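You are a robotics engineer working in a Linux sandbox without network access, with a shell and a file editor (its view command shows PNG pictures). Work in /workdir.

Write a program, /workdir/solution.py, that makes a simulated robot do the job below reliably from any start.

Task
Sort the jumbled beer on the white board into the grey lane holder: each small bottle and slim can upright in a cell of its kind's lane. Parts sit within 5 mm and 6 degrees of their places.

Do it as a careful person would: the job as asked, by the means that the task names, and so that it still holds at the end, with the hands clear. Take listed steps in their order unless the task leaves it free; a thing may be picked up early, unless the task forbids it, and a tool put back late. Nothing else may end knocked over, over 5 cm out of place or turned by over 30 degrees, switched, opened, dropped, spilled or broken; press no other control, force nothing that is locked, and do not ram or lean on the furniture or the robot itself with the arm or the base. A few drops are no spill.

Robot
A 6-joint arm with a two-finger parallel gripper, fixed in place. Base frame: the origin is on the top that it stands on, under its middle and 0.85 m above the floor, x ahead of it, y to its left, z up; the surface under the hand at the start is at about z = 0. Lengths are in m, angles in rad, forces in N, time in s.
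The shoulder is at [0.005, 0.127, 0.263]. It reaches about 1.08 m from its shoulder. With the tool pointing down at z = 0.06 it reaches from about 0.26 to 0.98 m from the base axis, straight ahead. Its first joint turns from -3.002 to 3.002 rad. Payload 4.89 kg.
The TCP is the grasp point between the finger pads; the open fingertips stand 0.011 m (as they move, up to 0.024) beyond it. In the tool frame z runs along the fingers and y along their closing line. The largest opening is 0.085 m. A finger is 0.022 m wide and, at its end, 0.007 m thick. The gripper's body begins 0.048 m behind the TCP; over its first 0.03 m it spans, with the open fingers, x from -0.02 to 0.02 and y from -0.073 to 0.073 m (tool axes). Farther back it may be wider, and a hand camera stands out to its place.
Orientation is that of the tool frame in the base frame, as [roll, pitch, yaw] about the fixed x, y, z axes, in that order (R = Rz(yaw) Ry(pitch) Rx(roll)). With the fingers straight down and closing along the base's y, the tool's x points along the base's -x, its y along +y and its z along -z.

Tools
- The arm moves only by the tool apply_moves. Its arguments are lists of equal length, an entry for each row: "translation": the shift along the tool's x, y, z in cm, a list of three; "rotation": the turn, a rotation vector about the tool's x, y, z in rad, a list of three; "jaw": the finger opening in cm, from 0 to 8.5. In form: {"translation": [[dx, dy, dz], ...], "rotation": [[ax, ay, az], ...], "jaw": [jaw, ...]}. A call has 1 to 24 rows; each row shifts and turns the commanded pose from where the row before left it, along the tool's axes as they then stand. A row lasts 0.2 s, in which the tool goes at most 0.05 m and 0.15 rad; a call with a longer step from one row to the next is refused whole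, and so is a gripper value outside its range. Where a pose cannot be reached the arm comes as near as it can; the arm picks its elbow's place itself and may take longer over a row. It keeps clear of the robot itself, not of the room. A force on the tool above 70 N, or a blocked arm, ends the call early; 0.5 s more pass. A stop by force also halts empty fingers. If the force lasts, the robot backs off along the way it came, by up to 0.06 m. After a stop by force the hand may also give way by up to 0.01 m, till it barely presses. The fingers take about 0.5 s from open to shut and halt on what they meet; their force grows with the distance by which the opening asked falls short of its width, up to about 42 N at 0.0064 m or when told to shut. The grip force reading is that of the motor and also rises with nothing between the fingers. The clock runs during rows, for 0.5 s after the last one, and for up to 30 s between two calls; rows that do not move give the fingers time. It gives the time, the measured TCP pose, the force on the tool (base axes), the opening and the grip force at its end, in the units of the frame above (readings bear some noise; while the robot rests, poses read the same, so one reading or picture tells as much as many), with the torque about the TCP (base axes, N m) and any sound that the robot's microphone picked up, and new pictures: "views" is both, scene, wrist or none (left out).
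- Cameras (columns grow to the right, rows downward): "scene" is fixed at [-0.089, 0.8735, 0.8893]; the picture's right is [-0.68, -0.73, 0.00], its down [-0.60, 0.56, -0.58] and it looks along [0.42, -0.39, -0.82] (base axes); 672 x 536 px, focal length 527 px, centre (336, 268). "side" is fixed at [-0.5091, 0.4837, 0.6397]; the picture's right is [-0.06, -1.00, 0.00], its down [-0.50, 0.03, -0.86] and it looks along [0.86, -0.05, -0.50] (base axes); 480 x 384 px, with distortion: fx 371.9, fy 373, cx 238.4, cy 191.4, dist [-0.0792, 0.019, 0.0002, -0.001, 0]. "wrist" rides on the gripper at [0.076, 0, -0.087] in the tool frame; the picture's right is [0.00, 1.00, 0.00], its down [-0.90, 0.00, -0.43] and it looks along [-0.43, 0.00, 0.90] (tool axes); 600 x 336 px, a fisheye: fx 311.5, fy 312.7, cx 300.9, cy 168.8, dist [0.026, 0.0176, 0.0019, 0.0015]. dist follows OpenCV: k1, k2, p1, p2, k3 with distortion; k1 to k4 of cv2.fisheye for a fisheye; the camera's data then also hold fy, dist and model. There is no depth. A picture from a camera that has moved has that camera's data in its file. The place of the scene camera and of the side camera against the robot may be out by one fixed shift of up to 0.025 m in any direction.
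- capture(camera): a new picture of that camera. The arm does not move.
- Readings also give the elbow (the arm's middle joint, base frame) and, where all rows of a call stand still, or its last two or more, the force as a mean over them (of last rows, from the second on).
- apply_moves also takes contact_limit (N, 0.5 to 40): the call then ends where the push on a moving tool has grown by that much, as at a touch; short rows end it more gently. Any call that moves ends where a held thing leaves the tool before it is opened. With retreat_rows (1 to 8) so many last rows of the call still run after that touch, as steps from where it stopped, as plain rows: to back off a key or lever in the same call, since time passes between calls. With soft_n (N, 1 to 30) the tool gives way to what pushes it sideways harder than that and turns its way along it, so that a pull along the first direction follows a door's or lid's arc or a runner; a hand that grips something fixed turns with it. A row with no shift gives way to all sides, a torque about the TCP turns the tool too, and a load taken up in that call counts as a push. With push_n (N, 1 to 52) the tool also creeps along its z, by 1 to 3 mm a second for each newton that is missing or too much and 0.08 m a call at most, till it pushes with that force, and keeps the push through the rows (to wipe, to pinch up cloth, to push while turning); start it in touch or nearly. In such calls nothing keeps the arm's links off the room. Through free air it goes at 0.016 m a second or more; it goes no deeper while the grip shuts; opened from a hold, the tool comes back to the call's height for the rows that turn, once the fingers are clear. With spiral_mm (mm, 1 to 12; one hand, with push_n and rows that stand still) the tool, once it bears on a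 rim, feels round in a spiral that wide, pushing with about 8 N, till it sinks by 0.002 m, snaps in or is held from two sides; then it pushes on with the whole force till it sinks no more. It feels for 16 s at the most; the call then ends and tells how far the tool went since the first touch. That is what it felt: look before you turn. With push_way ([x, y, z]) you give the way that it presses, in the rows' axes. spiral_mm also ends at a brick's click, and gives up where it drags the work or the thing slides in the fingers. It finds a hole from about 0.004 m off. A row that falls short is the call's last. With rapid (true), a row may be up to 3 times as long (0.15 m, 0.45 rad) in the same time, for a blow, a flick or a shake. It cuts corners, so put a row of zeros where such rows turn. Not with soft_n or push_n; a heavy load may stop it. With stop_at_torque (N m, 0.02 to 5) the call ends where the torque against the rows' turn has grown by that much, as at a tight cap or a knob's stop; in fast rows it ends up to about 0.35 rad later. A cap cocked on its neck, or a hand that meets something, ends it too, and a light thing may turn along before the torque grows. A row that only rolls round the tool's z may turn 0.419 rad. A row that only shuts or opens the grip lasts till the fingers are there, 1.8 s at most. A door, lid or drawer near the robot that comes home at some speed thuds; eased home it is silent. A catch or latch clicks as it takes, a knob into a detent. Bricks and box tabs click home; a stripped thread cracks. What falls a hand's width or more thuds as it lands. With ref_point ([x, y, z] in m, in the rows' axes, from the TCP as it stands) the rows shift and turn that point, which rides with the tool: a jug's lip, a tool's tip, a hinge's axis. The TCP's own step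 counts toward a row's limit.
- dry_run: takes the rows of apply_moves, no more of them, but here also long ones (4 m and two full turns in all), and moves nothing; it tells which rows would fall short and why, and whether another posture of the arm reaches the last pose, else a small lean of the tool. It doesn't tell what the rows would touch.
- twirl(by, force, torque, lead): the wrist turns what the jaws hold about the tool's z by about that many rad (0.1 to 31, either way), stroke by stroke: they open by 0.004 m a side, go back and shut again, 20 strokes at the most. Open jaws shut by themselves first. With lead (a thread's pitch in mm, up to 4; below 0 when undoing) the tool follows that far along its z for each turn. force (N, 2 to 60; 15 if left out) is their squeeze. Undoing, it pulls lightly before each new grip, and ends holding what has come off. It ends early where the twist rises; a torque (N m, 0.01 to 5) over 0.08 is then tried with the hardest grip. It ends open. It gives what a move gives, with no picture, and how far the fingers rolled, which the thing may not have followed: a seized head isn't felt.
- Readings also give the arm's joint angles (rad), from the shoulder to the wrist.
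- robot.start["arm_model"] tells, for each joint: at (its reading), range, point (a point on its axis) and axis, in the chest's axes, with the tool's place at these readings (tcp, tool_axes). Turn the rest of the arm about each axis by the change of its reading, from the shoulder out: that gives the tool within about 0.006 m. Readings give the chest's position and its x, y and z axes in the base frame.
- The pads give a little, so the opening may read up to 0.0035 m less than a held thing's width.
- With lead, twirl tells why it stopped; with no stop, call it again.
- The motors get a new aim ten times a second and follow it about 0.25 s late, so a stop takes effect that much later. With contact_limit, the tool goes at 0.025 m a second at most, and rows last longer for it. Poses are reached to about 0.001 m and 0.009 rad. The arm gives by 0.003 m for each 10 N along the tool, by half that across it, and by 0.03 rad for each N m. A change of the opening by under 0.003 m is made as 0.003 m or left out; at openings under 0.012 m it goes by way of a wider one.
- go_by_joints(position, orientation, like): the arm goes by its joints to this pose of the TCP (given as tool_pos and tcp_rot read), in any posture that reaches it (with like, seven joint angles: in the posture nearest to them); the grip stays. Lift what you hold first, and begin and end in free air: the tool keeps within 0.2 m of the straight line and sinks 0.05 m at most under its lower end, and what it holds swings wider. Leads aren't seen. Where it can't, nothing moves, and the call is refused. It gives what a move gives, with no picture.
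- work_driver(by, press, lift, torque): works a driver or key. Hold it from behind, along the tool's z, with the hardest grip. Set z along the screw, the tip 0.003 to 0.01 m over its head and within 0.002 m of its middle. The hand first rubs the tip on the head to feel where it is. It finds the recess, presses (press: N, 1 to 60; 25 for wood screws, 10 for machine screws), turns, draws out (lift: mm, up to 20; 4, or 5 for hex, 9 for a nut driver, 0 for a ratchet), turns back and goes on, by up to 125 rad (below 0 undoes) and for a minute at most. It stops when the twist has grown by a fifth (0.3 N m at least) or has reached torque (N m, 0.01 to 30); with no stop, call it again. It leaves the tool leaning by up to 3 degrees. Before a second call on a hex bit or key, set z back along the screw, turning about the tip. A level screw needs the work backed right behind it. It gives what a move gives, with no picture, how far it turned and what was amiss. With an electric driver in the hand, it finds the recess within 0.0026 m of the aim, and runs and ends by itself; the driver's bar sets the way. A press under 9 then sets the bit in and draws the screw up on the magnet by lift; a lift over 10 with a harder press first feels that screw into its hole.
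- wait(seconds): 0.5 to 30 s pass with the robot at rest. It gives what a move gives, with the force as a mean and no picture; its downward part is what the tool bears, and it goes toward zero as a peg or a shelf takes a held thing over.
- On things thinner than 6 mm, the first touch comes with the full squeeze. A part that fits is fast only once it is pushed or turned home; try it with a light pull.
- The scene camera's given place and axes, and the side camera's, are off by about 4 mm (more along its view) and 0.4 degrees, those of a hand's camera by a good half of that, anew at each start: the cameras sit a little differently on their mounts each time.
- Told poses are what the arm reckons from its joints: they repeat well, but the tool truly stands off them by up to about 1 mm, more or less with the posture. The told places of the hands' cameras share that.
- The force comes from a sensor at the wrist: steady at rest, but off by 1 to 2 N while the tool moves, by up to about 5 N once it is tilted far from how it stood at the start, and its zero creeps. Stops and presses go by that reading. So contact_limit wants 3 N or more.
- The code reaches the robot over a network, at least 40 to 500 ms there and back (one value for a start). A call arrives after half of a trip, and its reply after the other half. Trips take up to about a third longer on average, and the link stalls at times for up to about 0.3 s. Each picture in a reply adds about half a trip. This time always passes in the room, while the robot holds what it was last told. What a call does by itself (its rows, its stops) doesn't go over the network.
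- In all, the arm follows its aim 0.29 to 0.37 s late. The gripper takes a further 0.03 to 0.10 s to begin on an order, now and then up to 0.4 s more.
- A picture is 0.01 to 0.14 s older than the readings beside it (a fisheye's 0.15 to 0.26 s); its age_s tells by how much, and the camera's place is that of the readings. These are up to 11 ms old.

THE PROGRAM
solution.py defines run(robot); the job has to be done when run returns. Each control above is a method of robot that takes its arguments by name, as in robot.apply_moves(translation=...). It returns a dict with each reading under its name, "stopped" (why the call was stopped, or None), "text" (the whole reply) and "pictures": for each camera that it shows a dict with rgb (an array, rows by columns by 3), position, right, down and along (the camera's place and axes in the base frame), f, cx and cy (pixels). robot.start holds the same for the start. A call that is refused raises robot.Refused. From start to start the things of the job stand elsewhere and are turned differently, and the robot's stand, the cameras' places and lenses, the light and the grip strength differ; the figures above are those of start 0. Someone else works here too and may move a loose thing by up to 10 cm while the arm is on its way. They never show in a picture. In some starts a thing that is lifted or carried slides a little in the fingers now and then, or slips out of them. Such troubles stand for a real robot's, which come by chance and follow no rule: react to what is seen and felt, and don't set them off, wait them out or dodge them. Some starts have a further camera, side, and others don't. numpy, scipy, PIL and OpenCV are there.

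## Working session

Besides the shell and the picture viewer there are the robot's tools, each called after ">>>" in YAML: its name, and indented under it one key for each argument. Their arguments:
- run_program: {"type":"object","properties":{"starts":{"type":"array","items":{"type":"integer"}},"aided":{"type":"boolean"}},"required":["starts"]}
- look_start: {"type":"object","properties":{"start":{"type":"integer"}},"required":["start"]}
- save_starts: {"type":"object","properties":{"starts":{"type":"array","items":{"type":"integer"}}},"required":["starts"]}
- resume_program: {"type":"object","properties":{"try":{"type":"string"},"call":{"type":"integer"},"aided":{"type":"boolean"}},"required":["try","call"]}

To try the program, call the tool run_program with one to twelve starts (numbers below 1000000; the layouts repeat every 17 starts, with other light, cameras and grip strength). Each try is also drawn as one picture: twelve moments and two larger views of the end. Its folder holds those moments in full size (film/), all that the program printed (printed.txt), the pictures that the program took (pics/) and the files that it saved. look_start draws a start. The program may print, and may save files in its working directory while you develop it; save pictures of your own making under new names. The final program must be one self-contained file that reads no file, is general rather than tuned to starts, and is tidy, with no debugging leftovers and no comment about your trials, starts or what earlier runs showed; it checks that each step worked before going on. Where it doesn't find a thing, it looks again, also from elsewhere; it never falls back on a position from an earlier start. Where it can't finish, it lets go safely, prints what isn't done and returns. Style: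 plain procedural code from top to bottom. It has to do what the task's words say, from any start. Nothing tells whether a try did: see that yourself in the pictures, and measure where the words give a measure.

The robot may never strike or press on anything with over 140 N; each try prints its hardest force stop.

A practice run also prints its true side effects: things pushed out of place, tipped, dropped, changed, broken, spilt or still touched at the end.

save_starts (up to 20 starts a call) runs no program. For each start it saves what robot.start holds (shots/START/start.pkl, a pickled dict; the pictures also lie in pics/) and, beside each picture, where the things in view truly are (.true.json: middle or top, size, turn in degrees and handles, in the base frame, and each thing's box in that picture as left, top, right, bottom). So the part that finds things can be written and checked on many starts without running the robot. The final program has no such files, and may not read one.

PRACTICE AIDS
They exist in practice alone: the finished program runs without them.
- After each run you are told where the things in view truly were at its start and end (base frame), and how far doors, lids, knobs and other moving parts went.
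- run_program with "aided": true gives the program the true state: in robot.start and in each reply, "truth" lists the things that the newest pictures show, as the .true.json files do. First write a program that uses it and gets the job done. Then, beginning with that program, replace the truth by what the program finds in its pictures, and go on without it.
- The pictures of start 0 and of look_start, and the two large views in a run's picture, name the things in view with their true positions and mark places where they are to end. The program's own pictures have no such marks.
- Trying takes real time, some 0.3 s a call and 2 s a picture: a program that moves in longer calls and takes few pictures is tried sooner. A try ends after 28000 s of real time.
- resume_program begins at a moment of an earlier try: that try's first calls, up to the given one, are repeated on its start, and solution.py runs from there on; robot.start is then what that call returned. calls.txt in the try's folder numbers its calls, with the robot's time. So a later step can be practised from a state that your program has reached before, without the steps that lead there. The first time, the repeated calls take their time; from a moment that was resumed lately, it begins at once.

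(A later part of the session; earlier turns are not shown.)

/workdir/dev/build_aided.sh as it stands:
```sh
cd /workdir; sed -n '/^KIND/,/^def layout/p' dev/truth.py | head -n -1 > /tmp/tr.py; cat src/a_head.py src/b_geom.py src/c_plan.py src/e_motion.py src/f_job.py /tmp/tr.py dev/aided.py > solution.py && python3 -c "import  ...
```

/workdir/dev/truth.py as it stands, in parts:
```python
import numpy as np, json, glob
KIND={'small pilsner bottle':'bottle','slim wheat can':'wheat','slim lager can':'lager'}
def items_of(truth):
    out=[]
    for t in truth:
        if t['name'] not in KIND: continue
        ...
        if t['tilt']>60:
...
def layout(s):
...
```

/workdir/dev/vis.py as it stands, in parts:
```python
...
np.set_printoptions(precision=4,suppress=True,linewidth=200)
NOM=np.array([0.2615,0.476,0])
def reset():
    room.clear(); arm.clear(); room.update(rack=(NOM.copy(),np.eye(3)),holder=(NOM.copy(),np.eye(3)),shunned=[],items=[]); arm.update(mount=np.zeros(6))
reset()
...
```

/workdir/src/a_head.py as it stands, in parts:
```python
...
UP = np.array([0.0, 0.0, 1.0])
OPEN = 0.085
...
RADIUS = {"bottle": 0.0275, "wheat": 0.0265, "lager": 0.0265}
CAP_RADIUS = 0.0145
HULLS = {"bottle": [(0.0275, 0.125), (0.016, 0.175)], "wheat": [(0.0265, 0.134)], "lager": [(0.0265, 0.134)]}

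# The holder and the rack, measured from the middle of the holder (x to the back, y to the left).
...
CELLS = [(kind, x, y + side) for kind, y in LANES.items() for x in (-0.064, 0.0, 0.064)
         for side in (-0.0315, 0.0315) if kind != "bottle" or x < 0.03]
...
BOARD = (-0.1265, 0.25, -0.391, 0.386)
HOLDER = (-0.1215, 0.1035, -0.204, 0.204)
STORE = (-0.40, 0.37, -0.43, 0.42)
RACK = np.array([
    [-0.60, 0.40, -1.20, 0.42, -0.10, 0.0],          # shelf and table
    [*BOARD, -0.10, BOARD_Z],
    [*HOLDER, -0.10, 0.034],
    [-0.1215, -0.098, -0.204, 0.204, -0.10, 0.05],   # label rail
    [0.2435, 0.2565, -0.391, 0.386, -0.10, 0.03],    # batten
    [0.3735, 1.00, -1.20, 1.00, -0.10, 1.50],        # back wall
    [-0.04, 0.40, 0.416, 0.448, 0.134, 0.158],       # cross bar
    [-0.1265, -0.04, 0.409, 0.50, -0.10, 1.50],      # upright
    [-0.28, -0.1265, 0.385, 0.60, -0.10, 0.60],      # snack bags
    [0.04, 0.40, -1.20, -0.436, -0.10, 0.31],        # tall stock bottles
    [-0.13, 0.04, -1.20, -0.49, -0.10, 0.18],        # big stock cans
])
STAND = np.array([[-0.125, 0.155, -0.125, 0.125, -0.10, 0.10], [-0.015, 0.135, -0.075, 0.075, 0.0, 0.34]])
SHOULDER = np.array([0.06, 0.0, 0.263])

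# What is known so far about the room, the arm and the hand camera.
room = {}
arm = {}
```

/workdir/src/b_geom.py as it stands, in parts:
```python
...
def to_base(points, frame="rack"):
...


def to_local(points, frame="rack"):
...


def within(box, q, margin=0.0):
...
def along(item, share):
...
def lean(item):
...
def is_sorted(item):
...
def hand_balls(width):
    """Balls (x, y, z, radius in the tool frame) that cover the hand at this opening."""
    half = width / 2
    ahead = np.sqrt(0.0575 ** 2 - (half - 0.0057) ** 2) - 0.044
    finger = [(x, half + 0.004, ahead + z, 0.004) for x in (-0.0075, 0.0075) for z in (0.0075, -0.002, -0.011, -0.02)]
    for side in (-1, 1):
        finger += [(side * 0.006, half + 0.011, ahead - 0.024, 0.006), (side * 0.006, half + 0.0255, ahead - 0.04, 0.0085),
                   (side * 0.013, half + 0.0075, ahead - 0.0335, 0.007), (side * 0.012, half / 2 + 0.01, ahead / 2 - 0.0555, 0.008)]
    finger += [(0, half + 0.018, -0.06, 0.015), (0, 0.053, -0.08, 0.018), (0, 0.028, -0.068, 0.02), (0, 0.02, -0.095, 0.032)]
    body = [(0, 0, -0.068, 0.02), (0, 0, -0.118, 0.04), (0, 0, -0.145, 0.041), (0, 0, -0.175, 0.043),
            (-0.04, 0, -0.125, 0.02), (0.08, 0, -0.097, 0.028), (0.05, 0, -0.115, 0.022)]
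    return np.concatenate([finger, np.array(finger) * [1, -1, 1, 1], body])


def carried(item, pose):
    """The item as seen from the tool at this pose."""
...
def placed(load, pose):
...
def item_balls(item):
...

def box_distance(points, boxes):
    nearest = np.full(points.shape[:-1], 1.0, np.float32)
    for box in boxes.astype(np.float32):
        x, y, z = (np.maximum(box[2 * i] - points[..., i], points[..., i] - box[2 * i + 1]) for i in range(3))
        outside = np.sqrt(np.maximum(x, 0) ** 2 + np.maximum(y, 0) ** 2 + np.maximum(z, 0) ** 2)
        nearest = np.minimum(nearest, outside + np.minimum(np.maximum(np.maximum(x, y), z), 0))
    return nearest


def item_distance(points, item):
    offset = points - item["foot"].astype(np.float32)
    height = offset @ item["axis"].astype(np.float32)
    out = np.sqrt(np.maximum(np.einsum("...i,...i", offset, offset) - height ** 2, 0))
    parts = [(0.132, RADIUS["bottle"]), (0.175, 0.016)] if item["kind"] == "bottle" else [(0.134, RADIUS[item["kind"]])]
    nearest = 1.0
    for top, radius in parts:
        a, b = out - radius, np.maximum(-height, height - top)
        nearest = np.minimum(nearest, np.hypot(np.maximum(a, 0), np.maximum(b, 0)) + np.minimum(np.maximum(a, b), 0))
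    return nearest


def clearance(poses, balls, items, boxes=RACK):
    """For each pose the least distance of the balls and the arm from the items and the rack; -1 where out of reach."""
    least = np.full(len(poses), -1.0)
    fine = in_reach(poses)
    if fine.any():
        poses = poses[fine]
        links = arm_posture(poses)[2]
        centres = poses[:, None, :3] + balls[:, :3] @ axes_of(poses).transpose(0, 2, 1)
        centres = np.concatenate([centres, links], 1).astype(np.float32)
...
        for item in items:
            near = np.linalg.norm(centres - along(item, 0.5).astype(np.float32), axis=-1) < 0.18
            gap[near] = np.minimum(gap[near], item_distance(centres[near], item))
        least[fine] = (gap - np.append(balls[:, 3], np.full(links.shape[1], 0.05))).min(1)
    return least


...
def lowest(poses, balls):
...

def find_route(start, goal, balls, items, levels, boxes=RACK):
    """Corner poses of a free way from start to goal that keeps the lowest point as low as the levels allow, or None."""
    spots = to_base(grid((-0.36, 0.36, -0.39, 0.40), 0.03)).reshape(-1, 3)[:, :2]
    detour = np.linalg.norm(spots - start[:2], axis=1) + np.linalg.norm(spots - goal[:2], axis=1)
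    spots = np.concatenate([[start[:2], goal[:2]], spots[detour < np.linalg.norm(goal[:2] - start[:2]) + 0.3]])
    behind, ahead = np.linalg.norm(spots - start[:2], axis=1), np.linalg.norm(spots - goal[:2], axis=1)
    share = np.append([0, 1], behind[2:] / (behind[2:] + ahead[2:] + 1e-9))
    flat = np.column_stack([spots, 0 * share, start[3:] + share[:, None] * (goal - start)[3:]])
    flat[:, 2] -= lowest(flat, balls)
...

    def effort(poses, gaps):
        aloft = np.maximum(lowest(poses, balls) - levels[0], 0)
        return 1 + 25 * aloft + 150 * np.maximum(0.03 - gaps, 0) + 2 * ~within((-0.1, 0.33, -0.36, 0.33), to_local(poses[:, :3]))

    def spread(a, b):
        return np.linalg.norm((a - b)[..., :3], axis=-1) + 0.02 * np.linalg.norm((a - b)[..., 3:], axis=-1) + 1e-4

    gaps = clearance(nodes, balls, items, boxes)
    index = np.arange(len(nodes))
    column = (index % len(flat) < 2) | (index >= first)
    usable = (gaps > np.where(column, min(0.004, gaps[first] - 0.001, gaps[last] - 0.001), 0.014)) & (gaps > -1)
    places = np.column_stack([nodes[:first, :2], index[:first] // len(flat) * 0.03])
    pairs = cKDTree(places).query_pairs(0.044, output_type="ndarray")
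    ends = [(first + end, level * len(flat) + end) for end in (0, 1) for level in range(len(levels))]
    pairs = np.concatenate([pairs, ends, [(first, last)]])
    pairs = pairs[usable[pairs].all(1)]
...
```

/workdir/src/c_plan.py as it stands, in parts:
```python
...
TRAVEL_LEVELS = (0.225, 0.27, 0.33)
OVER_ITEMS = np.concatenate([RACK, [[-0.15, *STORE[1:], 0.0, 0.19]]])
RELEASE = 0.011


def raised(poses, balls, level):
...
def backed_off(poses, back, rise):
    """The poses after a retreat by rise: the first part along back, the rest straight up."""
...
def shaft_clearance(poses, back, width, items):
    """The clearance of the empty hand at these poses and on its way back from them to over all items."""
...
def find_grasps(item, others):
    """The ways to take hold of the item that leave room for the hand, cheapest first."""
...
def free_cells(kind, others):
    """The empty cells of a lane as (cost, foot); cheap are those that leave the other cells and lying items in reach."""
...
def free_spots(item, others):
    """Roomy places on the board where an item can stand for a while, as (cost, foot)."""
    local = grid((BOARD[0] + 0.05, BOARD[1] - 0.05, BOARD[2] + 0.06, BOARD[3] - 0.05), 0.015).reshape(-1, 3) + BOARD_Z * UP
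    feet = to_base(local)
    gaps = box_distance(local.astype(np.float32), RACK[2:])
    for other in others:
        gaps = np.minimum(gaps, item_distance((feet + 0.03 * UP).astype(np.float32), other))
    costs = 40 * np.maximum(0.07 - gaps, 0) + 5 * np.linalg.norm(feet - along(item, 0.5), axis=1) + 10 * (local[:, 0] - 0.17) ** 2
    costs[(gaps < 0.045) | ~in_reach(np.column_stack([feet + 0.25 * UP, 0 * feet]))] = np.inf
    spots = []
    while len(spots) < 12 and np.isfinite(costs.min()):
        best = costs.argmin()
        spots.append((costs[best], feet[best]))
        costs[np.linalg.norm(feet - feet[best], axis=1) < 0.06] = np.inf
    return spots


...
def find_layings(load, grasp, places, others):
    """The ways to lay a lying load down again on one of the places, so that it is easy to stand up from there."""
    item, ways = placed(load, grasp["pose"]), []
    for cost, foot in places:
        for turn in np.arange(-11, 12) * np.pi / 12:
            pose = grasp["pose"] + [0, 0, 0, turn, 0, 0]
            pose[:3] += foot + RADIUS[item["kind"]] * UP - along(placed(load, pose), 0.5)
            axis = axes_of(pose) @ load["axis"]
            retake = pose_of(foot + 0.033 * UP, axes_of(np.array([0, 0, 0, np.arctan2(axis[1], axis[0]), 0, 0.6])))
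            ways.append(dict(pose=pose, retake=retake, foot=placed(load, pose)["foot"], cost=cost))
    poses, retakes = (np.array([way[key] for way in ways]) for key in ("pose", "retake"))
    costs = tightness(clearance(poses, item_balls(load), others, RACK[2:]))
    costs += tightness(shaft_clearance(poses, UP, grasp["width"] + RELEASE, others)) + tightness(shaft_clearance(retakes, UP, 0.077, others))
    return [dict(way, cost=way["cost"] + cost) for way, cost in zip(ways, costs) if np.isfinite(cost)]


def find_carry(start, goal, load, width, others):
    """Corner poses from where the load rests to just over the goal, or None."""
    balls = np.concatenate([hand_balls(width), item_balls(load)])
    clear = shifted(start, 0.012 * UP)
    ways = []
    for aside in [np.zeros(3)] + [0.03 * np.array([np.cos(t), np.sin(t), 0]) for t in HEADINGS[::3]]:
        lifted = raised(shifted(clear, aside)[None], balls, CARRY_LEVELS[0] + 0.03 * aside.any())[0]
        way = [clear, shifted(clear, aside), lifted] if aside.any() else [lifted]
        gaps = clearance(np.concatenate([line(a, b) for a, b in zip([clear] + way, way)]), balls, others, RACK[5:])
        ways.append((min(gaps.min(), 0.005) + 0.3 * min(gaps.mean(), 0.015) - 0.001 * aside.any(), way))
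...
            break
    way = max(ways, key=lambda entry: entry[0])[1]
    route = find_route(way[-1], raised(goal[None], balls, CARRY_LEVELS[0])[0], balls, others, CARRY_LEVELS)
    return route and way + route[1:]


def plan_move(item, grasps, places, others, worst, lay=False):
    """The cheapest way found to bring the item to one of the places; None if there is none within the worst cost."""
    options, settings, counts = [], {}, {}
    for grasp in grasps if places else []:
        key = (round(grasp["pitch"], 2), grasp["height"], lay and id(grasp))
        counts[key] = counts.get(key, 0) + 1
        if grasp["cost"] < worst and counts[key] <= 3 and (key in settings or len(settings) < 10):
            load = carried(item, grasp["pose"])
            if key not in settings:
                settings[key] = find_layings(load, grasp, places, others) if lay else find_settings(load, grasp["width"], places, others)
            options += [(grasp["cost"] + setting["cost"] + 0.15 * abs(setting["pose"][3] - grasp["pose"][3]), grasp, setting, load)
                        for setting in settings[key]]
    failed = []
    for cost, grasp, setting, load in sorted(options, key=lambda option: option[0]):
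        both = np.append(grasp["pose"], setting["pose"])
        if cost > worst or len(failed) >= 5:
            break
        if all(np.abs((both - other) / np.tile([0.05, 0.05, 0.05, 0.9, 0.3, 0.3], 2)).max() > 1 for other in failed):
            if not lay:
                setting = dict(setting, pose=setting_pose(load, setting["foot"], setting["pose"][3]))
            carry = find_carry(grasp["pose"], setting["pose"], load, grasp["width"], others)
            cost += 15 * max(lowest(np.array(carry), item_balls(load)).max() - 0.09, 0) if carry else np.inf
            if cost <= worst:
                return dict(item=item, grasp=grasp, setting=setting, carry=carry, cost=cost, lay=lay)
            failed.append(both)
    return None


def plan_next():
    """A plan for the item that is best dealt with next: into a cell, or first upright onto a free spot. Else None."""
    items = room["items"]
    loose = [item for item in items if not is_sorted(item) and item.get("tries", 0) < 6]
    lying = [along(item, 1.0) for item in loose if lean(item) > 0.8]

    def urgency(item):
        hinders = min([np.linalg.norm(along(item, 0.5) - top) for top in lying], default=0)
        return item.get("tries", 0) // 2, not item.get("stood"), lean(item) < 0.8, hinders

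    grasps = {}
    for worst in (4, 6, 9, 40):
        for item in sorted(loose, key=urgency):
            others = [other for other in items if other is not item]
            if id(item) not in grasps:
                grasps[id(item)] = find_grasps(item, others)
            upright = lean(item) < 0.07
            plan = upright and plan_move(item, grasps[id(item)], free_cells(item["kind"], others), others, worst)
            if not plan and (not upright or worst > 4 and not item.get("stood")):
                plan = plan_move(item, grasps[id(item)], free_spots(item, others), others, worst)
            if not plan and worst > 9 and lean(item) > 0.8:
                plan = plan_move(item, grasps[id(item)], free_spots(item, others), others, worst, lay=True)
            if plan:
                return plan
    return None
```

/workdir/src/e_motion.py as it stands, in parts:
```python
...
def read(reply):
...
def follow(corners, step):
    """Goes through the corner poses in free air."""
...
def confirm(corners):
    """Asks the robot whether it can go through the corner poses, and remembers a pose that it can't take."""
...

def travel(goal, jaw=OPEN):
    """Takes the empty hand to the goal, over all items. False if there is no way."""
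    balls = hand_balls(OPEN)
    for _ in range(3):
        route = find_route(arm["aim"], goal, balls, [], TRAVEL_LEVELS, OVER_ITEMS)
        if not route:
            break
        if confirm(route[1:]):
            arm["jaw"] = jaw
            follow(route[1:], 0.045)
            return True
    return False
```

```bash
cd /workdir && cp -r src /tmp/src_bak && python3 - <<'EOF'
s=open('src/a_head.py').read()
a=s.index('# The holder and the rack'); b=s.index('SHOULDER =')
s=s[:a]+'''# The holder and the rack, measured from the middle of the holder (x to the back, y to the left).
LANES = {"lager": -0.134, "wheat": 0.0, "bottle": 0.134}
CELLS = [(kind, x, y + side) for kind, y in LANES.items() for x in (-0.064, 0.0, 0.064)
         for side in (-0.0316, 0.0316) if kind != "bottle" or x < 0.03]
BOARD_Z, CELL_Z, DIVIDER_Z, WALL_Z = 0.009, 0.013, 0.019, 0.0316
BOARD = (-0.1265, 0.25, -0.391, 0.386)
HOLDER = (-0.1215, 0.1035, -0.204, 0.204)

# Obstacles: the frame that they stand in and boxes (from and to in x, y and z).
FLOORS = ("rack", np.array([[-0.60, 0.40, -1.20, 0.42, -0.10, 0.0], [*BOARD, -0.10, BOARD_Z]]))
TRAY = ("holder", np.array([
    [*HOLDER, -0.10, 0.022],                         # dividers
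    [-0.1215, -0.091, -0.204, 0.204, -0.10, 0.046],  # label rail
    [0.092, 0.1035, -0.204, 0.204, -0.10, 0.034],    # back wall
    [0.036, 0.1035, 0.06, 0.204, -0.10, 0.034],      # stop of the bottles' lane
    *[[-0.1, 0.1, y - 0.0075, y + 0.0075, -0.10, 0.034] for y in (-0.198, -0.067, 0.067, 0.198)],
]))
RACK = ("rack", np.array([
    [0.2435, 0.2565, -0.391, 0.386, -0.10, 0.03],    # batten
    [0.3735, 1.00, -1.20, 1.00, -0.10, 1.50],        # back wall
    [0.345, 1.00, -1.20, 1.00, 0.39, 0.60],          # beam on the back wall
    [-0.04, 0.40, 0.416, 0.448, 0.134, 0.158],       # cross bar
    [-0.1265, -0.04, 0.409, 0.50, -0.10, 1.50],      # upright
    [-0.28, -0.1265, 0.385, 0.60, -0.10, 0.60],      # goods that hang on it
    [0.04, 0.40, -1.20, -0.436, -0.10, 0.31],        # stock beside the board
    [-0.13, 0.04, -1.20, -0.49, -0.10, 0.18],
]))
STAND = ("base", np.array([[-0.125, 0.155, -0.125, 0.125, -0.10, 0.10], [-0.015, 0.135, -0.075, 0.075, 0.0, 0.34]]))
ALL_ITEMS = ("rack", np.array([[-0.15, 0.37, -0.43, 0.42, 0.0, 0.19]]))
FIXTURES = [FLOORS, TRAY, RACK, STAND]
'''+s[b:]
open('src/a_head.py','w').write(s)

s=open('src/b_geom.py').read()
s=s.replace('''def box_distance(points, boxes):
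    nearest = np.full(points.shape[:-1], 1.0, np.float32)
    for box in boxes.astype(np.float32):
        x, y, z = (np.maximum(box[2 * i] - points[..., i], points[..., i] - box[2 * i + 1]) for i in range(3))
        outside = np.sqrt(np.maximum(x, 0) ** 2 + np.maximum(y, 0) ** 2 + np.maximum(z, 0) ** 2)
        nearest = np.minimum(nearest, outside + np.minimum(np.maximum(np.maximum(x, y), z), 0))
    return nearest
''','''def box_distance(points, obstacles):
    nearest = np.full(points.shape[:-1], 1.0, np.float32)
    for frame, boxes in obstacles:
        local = np.ascontiguousarray(np.moveaxis(to_local(points, frame), -1, 0), np.float32)
        for box in boxes.astype(np.float32):
            x, y, z = (np.maximum(box[2 * i] - local[i], local[i] - box[2 * i + 1]) for i in range(3))
            outside = np.sqrt(np.maximum(x, 0) ** 2 + np.maximum(y, 0) ** 2 + np.maximum(z, 0) ** 2)
            nearest = np.minimum(nearest, outside + np.minimum(np.maximum(np.maximum(x, y), z), 0))
    return nearest
''')
s=s.replace('''    parts = [(0.132, RADIUS["bottle"]), (0.175, 0.016)] if item["kind"] == "bottle" else [(0.134, RADIUS[item["kind"]])]
    nearest = 1.0
    for top, radius in parts:
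''','''    nearest = 1.0
    for radius, top in HULLS[item["kind"]]:
''')
s=s.replace('def clearance(poses, balls, items, boxes=RACK):','def clearance(poses, balls, items, obstacles=FIXTURES):')
s=s.replace('from the items and the rack;','from the items and the obstacles;')
s=s.replace("gap = np.minimum(box_distance(to_local(centres).astype(np.float32), boxes), box_distance(centres, STAND))","gap = box_distance(centres, obstacles)")
s=s.replace('levels, boxes=RACK):','levels, obstacles=FIXTURES):').replace('items, boxes)','items, obstacles)')
open('src/b_geom.py','w').write(s)
s=open('src/a_head.py').read()
s=s.replace('(0.0275, 0.125), (0.016, 0.175)','(0.0275, 0.128), (0.016, 0.175)')
open('src/a_head.py','w').write(s)

s=open('src/c_plan.py').read()
s=s.replace('OVER_ITEMS = np.concatenate([RACK, [[-0.15, *STORE[1:], 0.0, 0.19]]])\n','')
s=s.replace("gaps = box_distance(local.astype(np.float32), RACK[2:])","gaps = box_distance(feet, [TRAY, RACK, STAND])")
s=s.replace("clearance(poses, item_balls(load), others, RACK[2:])","clearance(poses, item_balls(load), others, [TRAY, RACK, STAND])")
s=s.replace('''    ways = []
    for aside in [np.zeros(3)]''','''    ways, in_holder = [], within(HOLDER, to_local(along(placed(load, start), 0.3), "holder"))
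    for aside in [np.zeros(3)]''')
s=s.replace("balls, others, RACK[5:])","balls, others, [TRAY, RACK, STAND])")
s=s.replace("if gaps.min() > 0.005 or within(HOLDER, to_local(start[:3]), 0.02):","if gaps.min() > 0.005 or in_holder:")
s=s.replace("cost += 15 * max(lowest(np.array(carry), item_balls(load)).max() - 0.09, 0) if carry else np.inf","cost += 50 * max(lowest(np.array(carry), item_balls(load)).max() - 0.07, 0) if carry else np.inf")
a=s.index('def plan_next')
s=s[:a]+'''def all_but(*left_out):
    return [item for item in room["items"] if not any(item is other for other in left_out)]


def plan_sorting(loose):
    """A plan for the item that is best dealt with next: into a cell, or first upright onto a free spot. Else None."""
    lying = [along(item, 1.0) for item in loose if lean(item) > 0.8]

    def urgency(item):
        hinders = min([np.linalg.norm(along(item, 0.5) - top) for top in lying], default=0)
        return item.get("tries", 0) // 2, not item.get("stood"), lean(item) < 0.8, hinders

    grasps = {}
    for worst in (4, 6, 9, 40):
        for item in sorted(loose, key=urgency):
            others = all_but(item)
            if id(item) not in grasps:
                grasps[id(item)] = find_grasps(item, others)
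            standing = lean(item) < 0.8
            plan = standing and plan_move(item, grasps[id(item)], free_cells(item["kind"], others), others, worst)
            if not plan and (lean(item) > 0.07 or worst > 4 and not item.get("stood")):
                plan = plan_move(item, grasps[id(item)], free_spots(item, others), others, worst)
            if not plan and worst > 9 and not standing:
                plan = plan_move(item, grasps[id(item)], free_spots(item, others), others, worst, lay=True)
            if plan:
                return plan
    return None


def plan_clearing(stuck):
    """A plan that sets aside one of the standing items which leave the hand no room at a stuck one. Else None."""
    for item in stuck:
        near = sorted(all_but(item), key=lambda other: item_distance(np.array([along(other, 0.5), along(other, 0.9)]), item).min())
        blockers = [other for other in near if lean(other) < 0.8 and other.get("tries", 0) < MOST_TRIES][:8]
        for other in blockers[::-1]:
            fewer = [blocker for blocker in blockers if blocker is not other]
            if any(grasp["cost"] < 6 for grasp in find_grasps(item, all_but(item, *fewer))):
                blockers = fewer
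        for blocker in blockers if find_grasps(item, all_but(item, *blockers)) else []:
            others = all_but(blocker)
            spots = [(cost, foot) for cost, foot in free_spots(blocker, others) if np.linalg.norm(foot - along(item, 0.5)) > 0.15]
            plan = plan_move(blocker, find_grasps(blocker, others), spots, others, 40)
            if plan:
                return dict(plan, aside=True)
    return None


def plan_next():
    loose = [item for item in room["items"] if not is_sorted(item) and item.get("tries", 0) < MOST_TRIES]
    first = [item for item in loose if not item.get("aside")]
    return plan_sorting(first) or plan_clearing(first) or plan_sorting([item for item in loose if item.get("aside")])


def find_travel(start, goal):
    """Corner poses that take the empty hand over all items to the goal, if need be with its fingers straight down between."""
    balls, middle = hand_balls(OPEN), to_base([0.12, 0.0, 0.33])
    plumb = [np.array([*pose[:2], max(pose[2], 0.28), pose[3], 0, 0]) for pose in (start, goal)]
    central = [np.array([*middle, *pose[3:]]) for pose in (start, goal)]
    for stops in ([], plumb[:1], plumb[1:], plumb, central, [central[0], np.array([*middle, 0.8, 0, 0]), central[1]]):
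        route = [start]
        for stop in stops + [goal]:
            leg = route and find_route(route[-1], stop, balls, [], TRAVEL_LEVELS, [ALL_ITEMS, RACK, STAND])
            route = leg and route + leg[1:]
        if route:
            return route[1:]
    return None


'''
s=s.replace("RELEASE = 0.011\n","RELEASE = 0.011\nMOST_TRIES = 8\n")
s=s.replace('''        for side in (-1, 1):
            for slant in''','''        for side in (-1, 1):
            for slant in''')
open('src/c_plan.py','w').write(s)

s=open('src/e_motion.py').read()
a=s.index('def travel')
s=s[:a]+'''def travel(goal):
    """Takes the empty hand to the goal, over all items. False if there is no way."""
    for _ in range(3):
        route = find_travel(arm["aim"], goal)
        if not route:
            break
        if confirm(route):
            arm["jaw"] = OPEN
            follow(route, 0.045)
            return True
    return False


'''
open('src/e_motion.py','w').write(s)
s=open('dev/vis.py').read()
s=s.replace("room.update(rack=","room.update(base=(np.zeros(3),np.eye(3)),rack=").replace("NOM=np.array([0.2615,0.476,0])","NOM=np.array([0.2615,0.4752,0])")
open('dev/vis.py','w').write(s)
EOF
cat > dev/plansim.py <<'EOF'
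exec(open('/workdir/dev/vis.py').read())
def over(pose, back):
    corner = backed_off(pose, back, 0.1)
    top = raised(corner[None], hand_balls(OPEN), 0.205)[0]
    return [corner, top] if top[2] > corner[2] else [raised(pose[None], hand_balls(OPEN), 0.205)[0]]
def sim(items,verbose=True,at=None):
    reset(); room['items']=items
    gmin=1; n=0; T=time.time(); worst=0; high=[]; notravel=0; at=np.array([.33,.476,.35,0,0,.35])
    while True:
        t=time.time(); plan=plan_next()
        if not plan: break
        it=plan['item']; g=plan['grasp']; s=plan['setting']; load=carried(it,g['pose'])
        balls=np.concatenate([hand_balls(g['width']),item_balls(load)])
        lv=lowest(np.array(plan['carry']),balls); others=[o for o in items if o is not it]
        r=find_travel(at,over(g['pose'],g['back'])[-1]); notravel+=r is None; at=over(s['pose'],UP)[-1]
        g1=shaft_clearance(g['pose'][None],g['back'],g['opening'],others)[0]; g2=shaft_clearance(s['pose'][None],UP,g['width']+.011,others)[0]
        if verbose: print(f"{it['kind']:6} {along(it,.5)[:2].round(3)} lean{lean(it):.1f} h{g['pose'][3]:5.2f} r{g['pose'][4]:5.2f} p{g['pose'][5]:5.2f} H{g['height']:.3f} gap{g1*1e3:3.0f} -> {s['foot'][:2].round(3)} h{s['pose'][3]:5.2f} p{s['pose'][5]:5.2f} gap{g2*1e3:3.0f} cost{plan['cost']:4.1f} n{len(lv)} lev{lv.max():.3f} tr{r and len(r)} {'ASIDE'*bool(plan.get('aside'))}{'LAY'*plan['lay']} {time.time()-t:.1f}s")
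        new=placed(load,s['pose']); it.update(foot=new['foot'],axis=new['axis'],stood=not plan['lay'],aside=plan.get('aside')); n+=1; worst=max(worst,plan['cost']); gmin=min(gmin,g1,g2)
        if lv.max()>0.06: high.append(round(float(lv.max()),2))
        if n>40: break
    left=[(i['kind'],along(i,.5)) for i in items if not is_sorted(i)]
    print(len(items),'items',n,'moves left',left,'worst',round(worst,1),'high',high,"gmin",round(gmin*1e3,1),'notravel',notravel,round(time.time()-T),'s',flush=True)
if __name__=='__main__':
    for s in sys.argv[2:]: sim(layout(int(s)),sys.argv[1]=='v')
EOF
export OMP_NUM_THREADS=1; python3 dev/plansim.py q 0 1 2 3 4 5 6 7 8 > /tmp/a.txt & python3 dev/plansim.py q 9 10 11 12 13 14 15 16 > /tmp/b.txt; wait; cat /tmp/a.txt /tmp/b.txt
```

```text
16 items 22 moves left [] worst 3.9 high [0.09, 0.09, 0.08, 0.08, 0.09, 0.09, 0.09, 0.09, 0.09, 0.09, 0.09] gmin 5.4 notravel 0 50 s
16 items 22 moves left [] worst 3.9 high [0.09, 0.09, 0.08, 0.08, 0.09, 0.09, 0.09, 0.08, 0.09, 0.09, 0.09, 0.09] gmin 5.4 notravel 0 45 s
16 items 22 moves left [] worst 3.9 high [0.09, 0.09, 0.08, 0.08, 0.09, 0.09, 0.09, 0.09, 0.09, 0.09, 0.09] gmin 5.4 notravel 0 44 s
16 items 22 moves left [] worst 7.0 high [0.09, 0.09, 0.08, 0.08, 0.09, 0.09, 0.09, 0.09, 0.09, 0.09, 0.09, 0.08] gmin 5.4 notravel 0 27 s
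16 items 22 moves left [] worst 3.9 high [0.09, 0.09, 0.08, 0.08, 0.09, 0.09, 0.09, 0.09, 0.09, 0.09, 0.09] gmin 5.4 notravel 0 34 s
16 items 22 moves left [] worst 3.9 high [0.09, 0.09, 0.08, 0.08, 0.09, 0.09, 0.08, 0.09, 0.09, 0.09, 0.09, 0.09] gmin 5.4 notravel 0 35 s
16 items 22 moves left [] worst 4.4 high [0.09, 0.09, 0.08, 0.09, 0.09, 0.08, 0.09, 0.09, 0.09, 0.09, 0.09, 0.09] gmin 5.0 notravel 0 17 s
16 items 23 moves left [] worst 3.9 high [0.09, 0.09, 0.08, 0.09, 0.08, 0.09, 0.09, 0.09, 0.09, 0.09, 0.08] gmin 5.4 notravel 0 35 s
16 items 22 moves left [] worst 3.9 high [0.09, 0.09, 0.08, 0.08, 0.09, 0.09, 0.09, 0.09, 0.09, 0.09, 0.09] gmin 5.4 notravel 0 41 s
16 items 22 moves left [] worst 3.9 high [0.09, 0.09, 0.08, 0.08, 0.09, 0.09, 0.09, 0.09, 0.09, 0.09, 0.09, 0.08] gmin 5.4 notravel 0 42 s
16 items 22 moves left [] worst 8.8 high [0.09, 0.09, 0.08, 0.08, 0.09, 0.09, 0.09, 0.09, 0.09, 0.09, 0.09, 0.12, 0.08] gmin 4.3 notravel 0 37 s
16 items 22 moves left [] worst 8.8 high [0.09, 0.09, 0.08, 0.08, 0.09, 0.09, 0.09, 0.09, 0.09, 0.09, 0.09, 0.12] gmin 4.3 notravel 0 39 s
16 items 22 moves left [] worst 8.8 high [0.09, 0.09, 0.08, 0.09, 0.08, 0.09, 0.09, 0.09, 0.09, 0.09, 0.09, 0.09, 0.12, 0.08] gmin 4.3 notravel 0 34 s
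16 items 22 moves left [] worst 3.3 high [0.09, 0.09, 0.08, 0.09, 0.08, 0.09, 0.09, 0.09, 0.09, 0.09, 0.09] gmin 5.4 notravel 0 34 s
16 items 22 moves left [] worst 3.9 high [0.09, 0.09, 0.08, 0.08, 0.09, 0.09, 0.09, 0.09, 0.09, 0.09, 0.09] gmin 5.4 notravel 0 44 s
16 items 22 moves left [] worst 3.9 high [0.09, 0.09, 0.08, 0.08, 0.09, 0.09, 0.09, 0.09, 0.09, 0.09, 0.09] gmin 5.4 notravel 0 47 s
16 items 22 moves left [] worst 3.9 high [0.09, 0.09, 0.08, 0.08, 0.09, 0.09, 0.09, 0.09, 0.09, 0.09, 0.09] gmin 5.4 notravel 0 43 s
```

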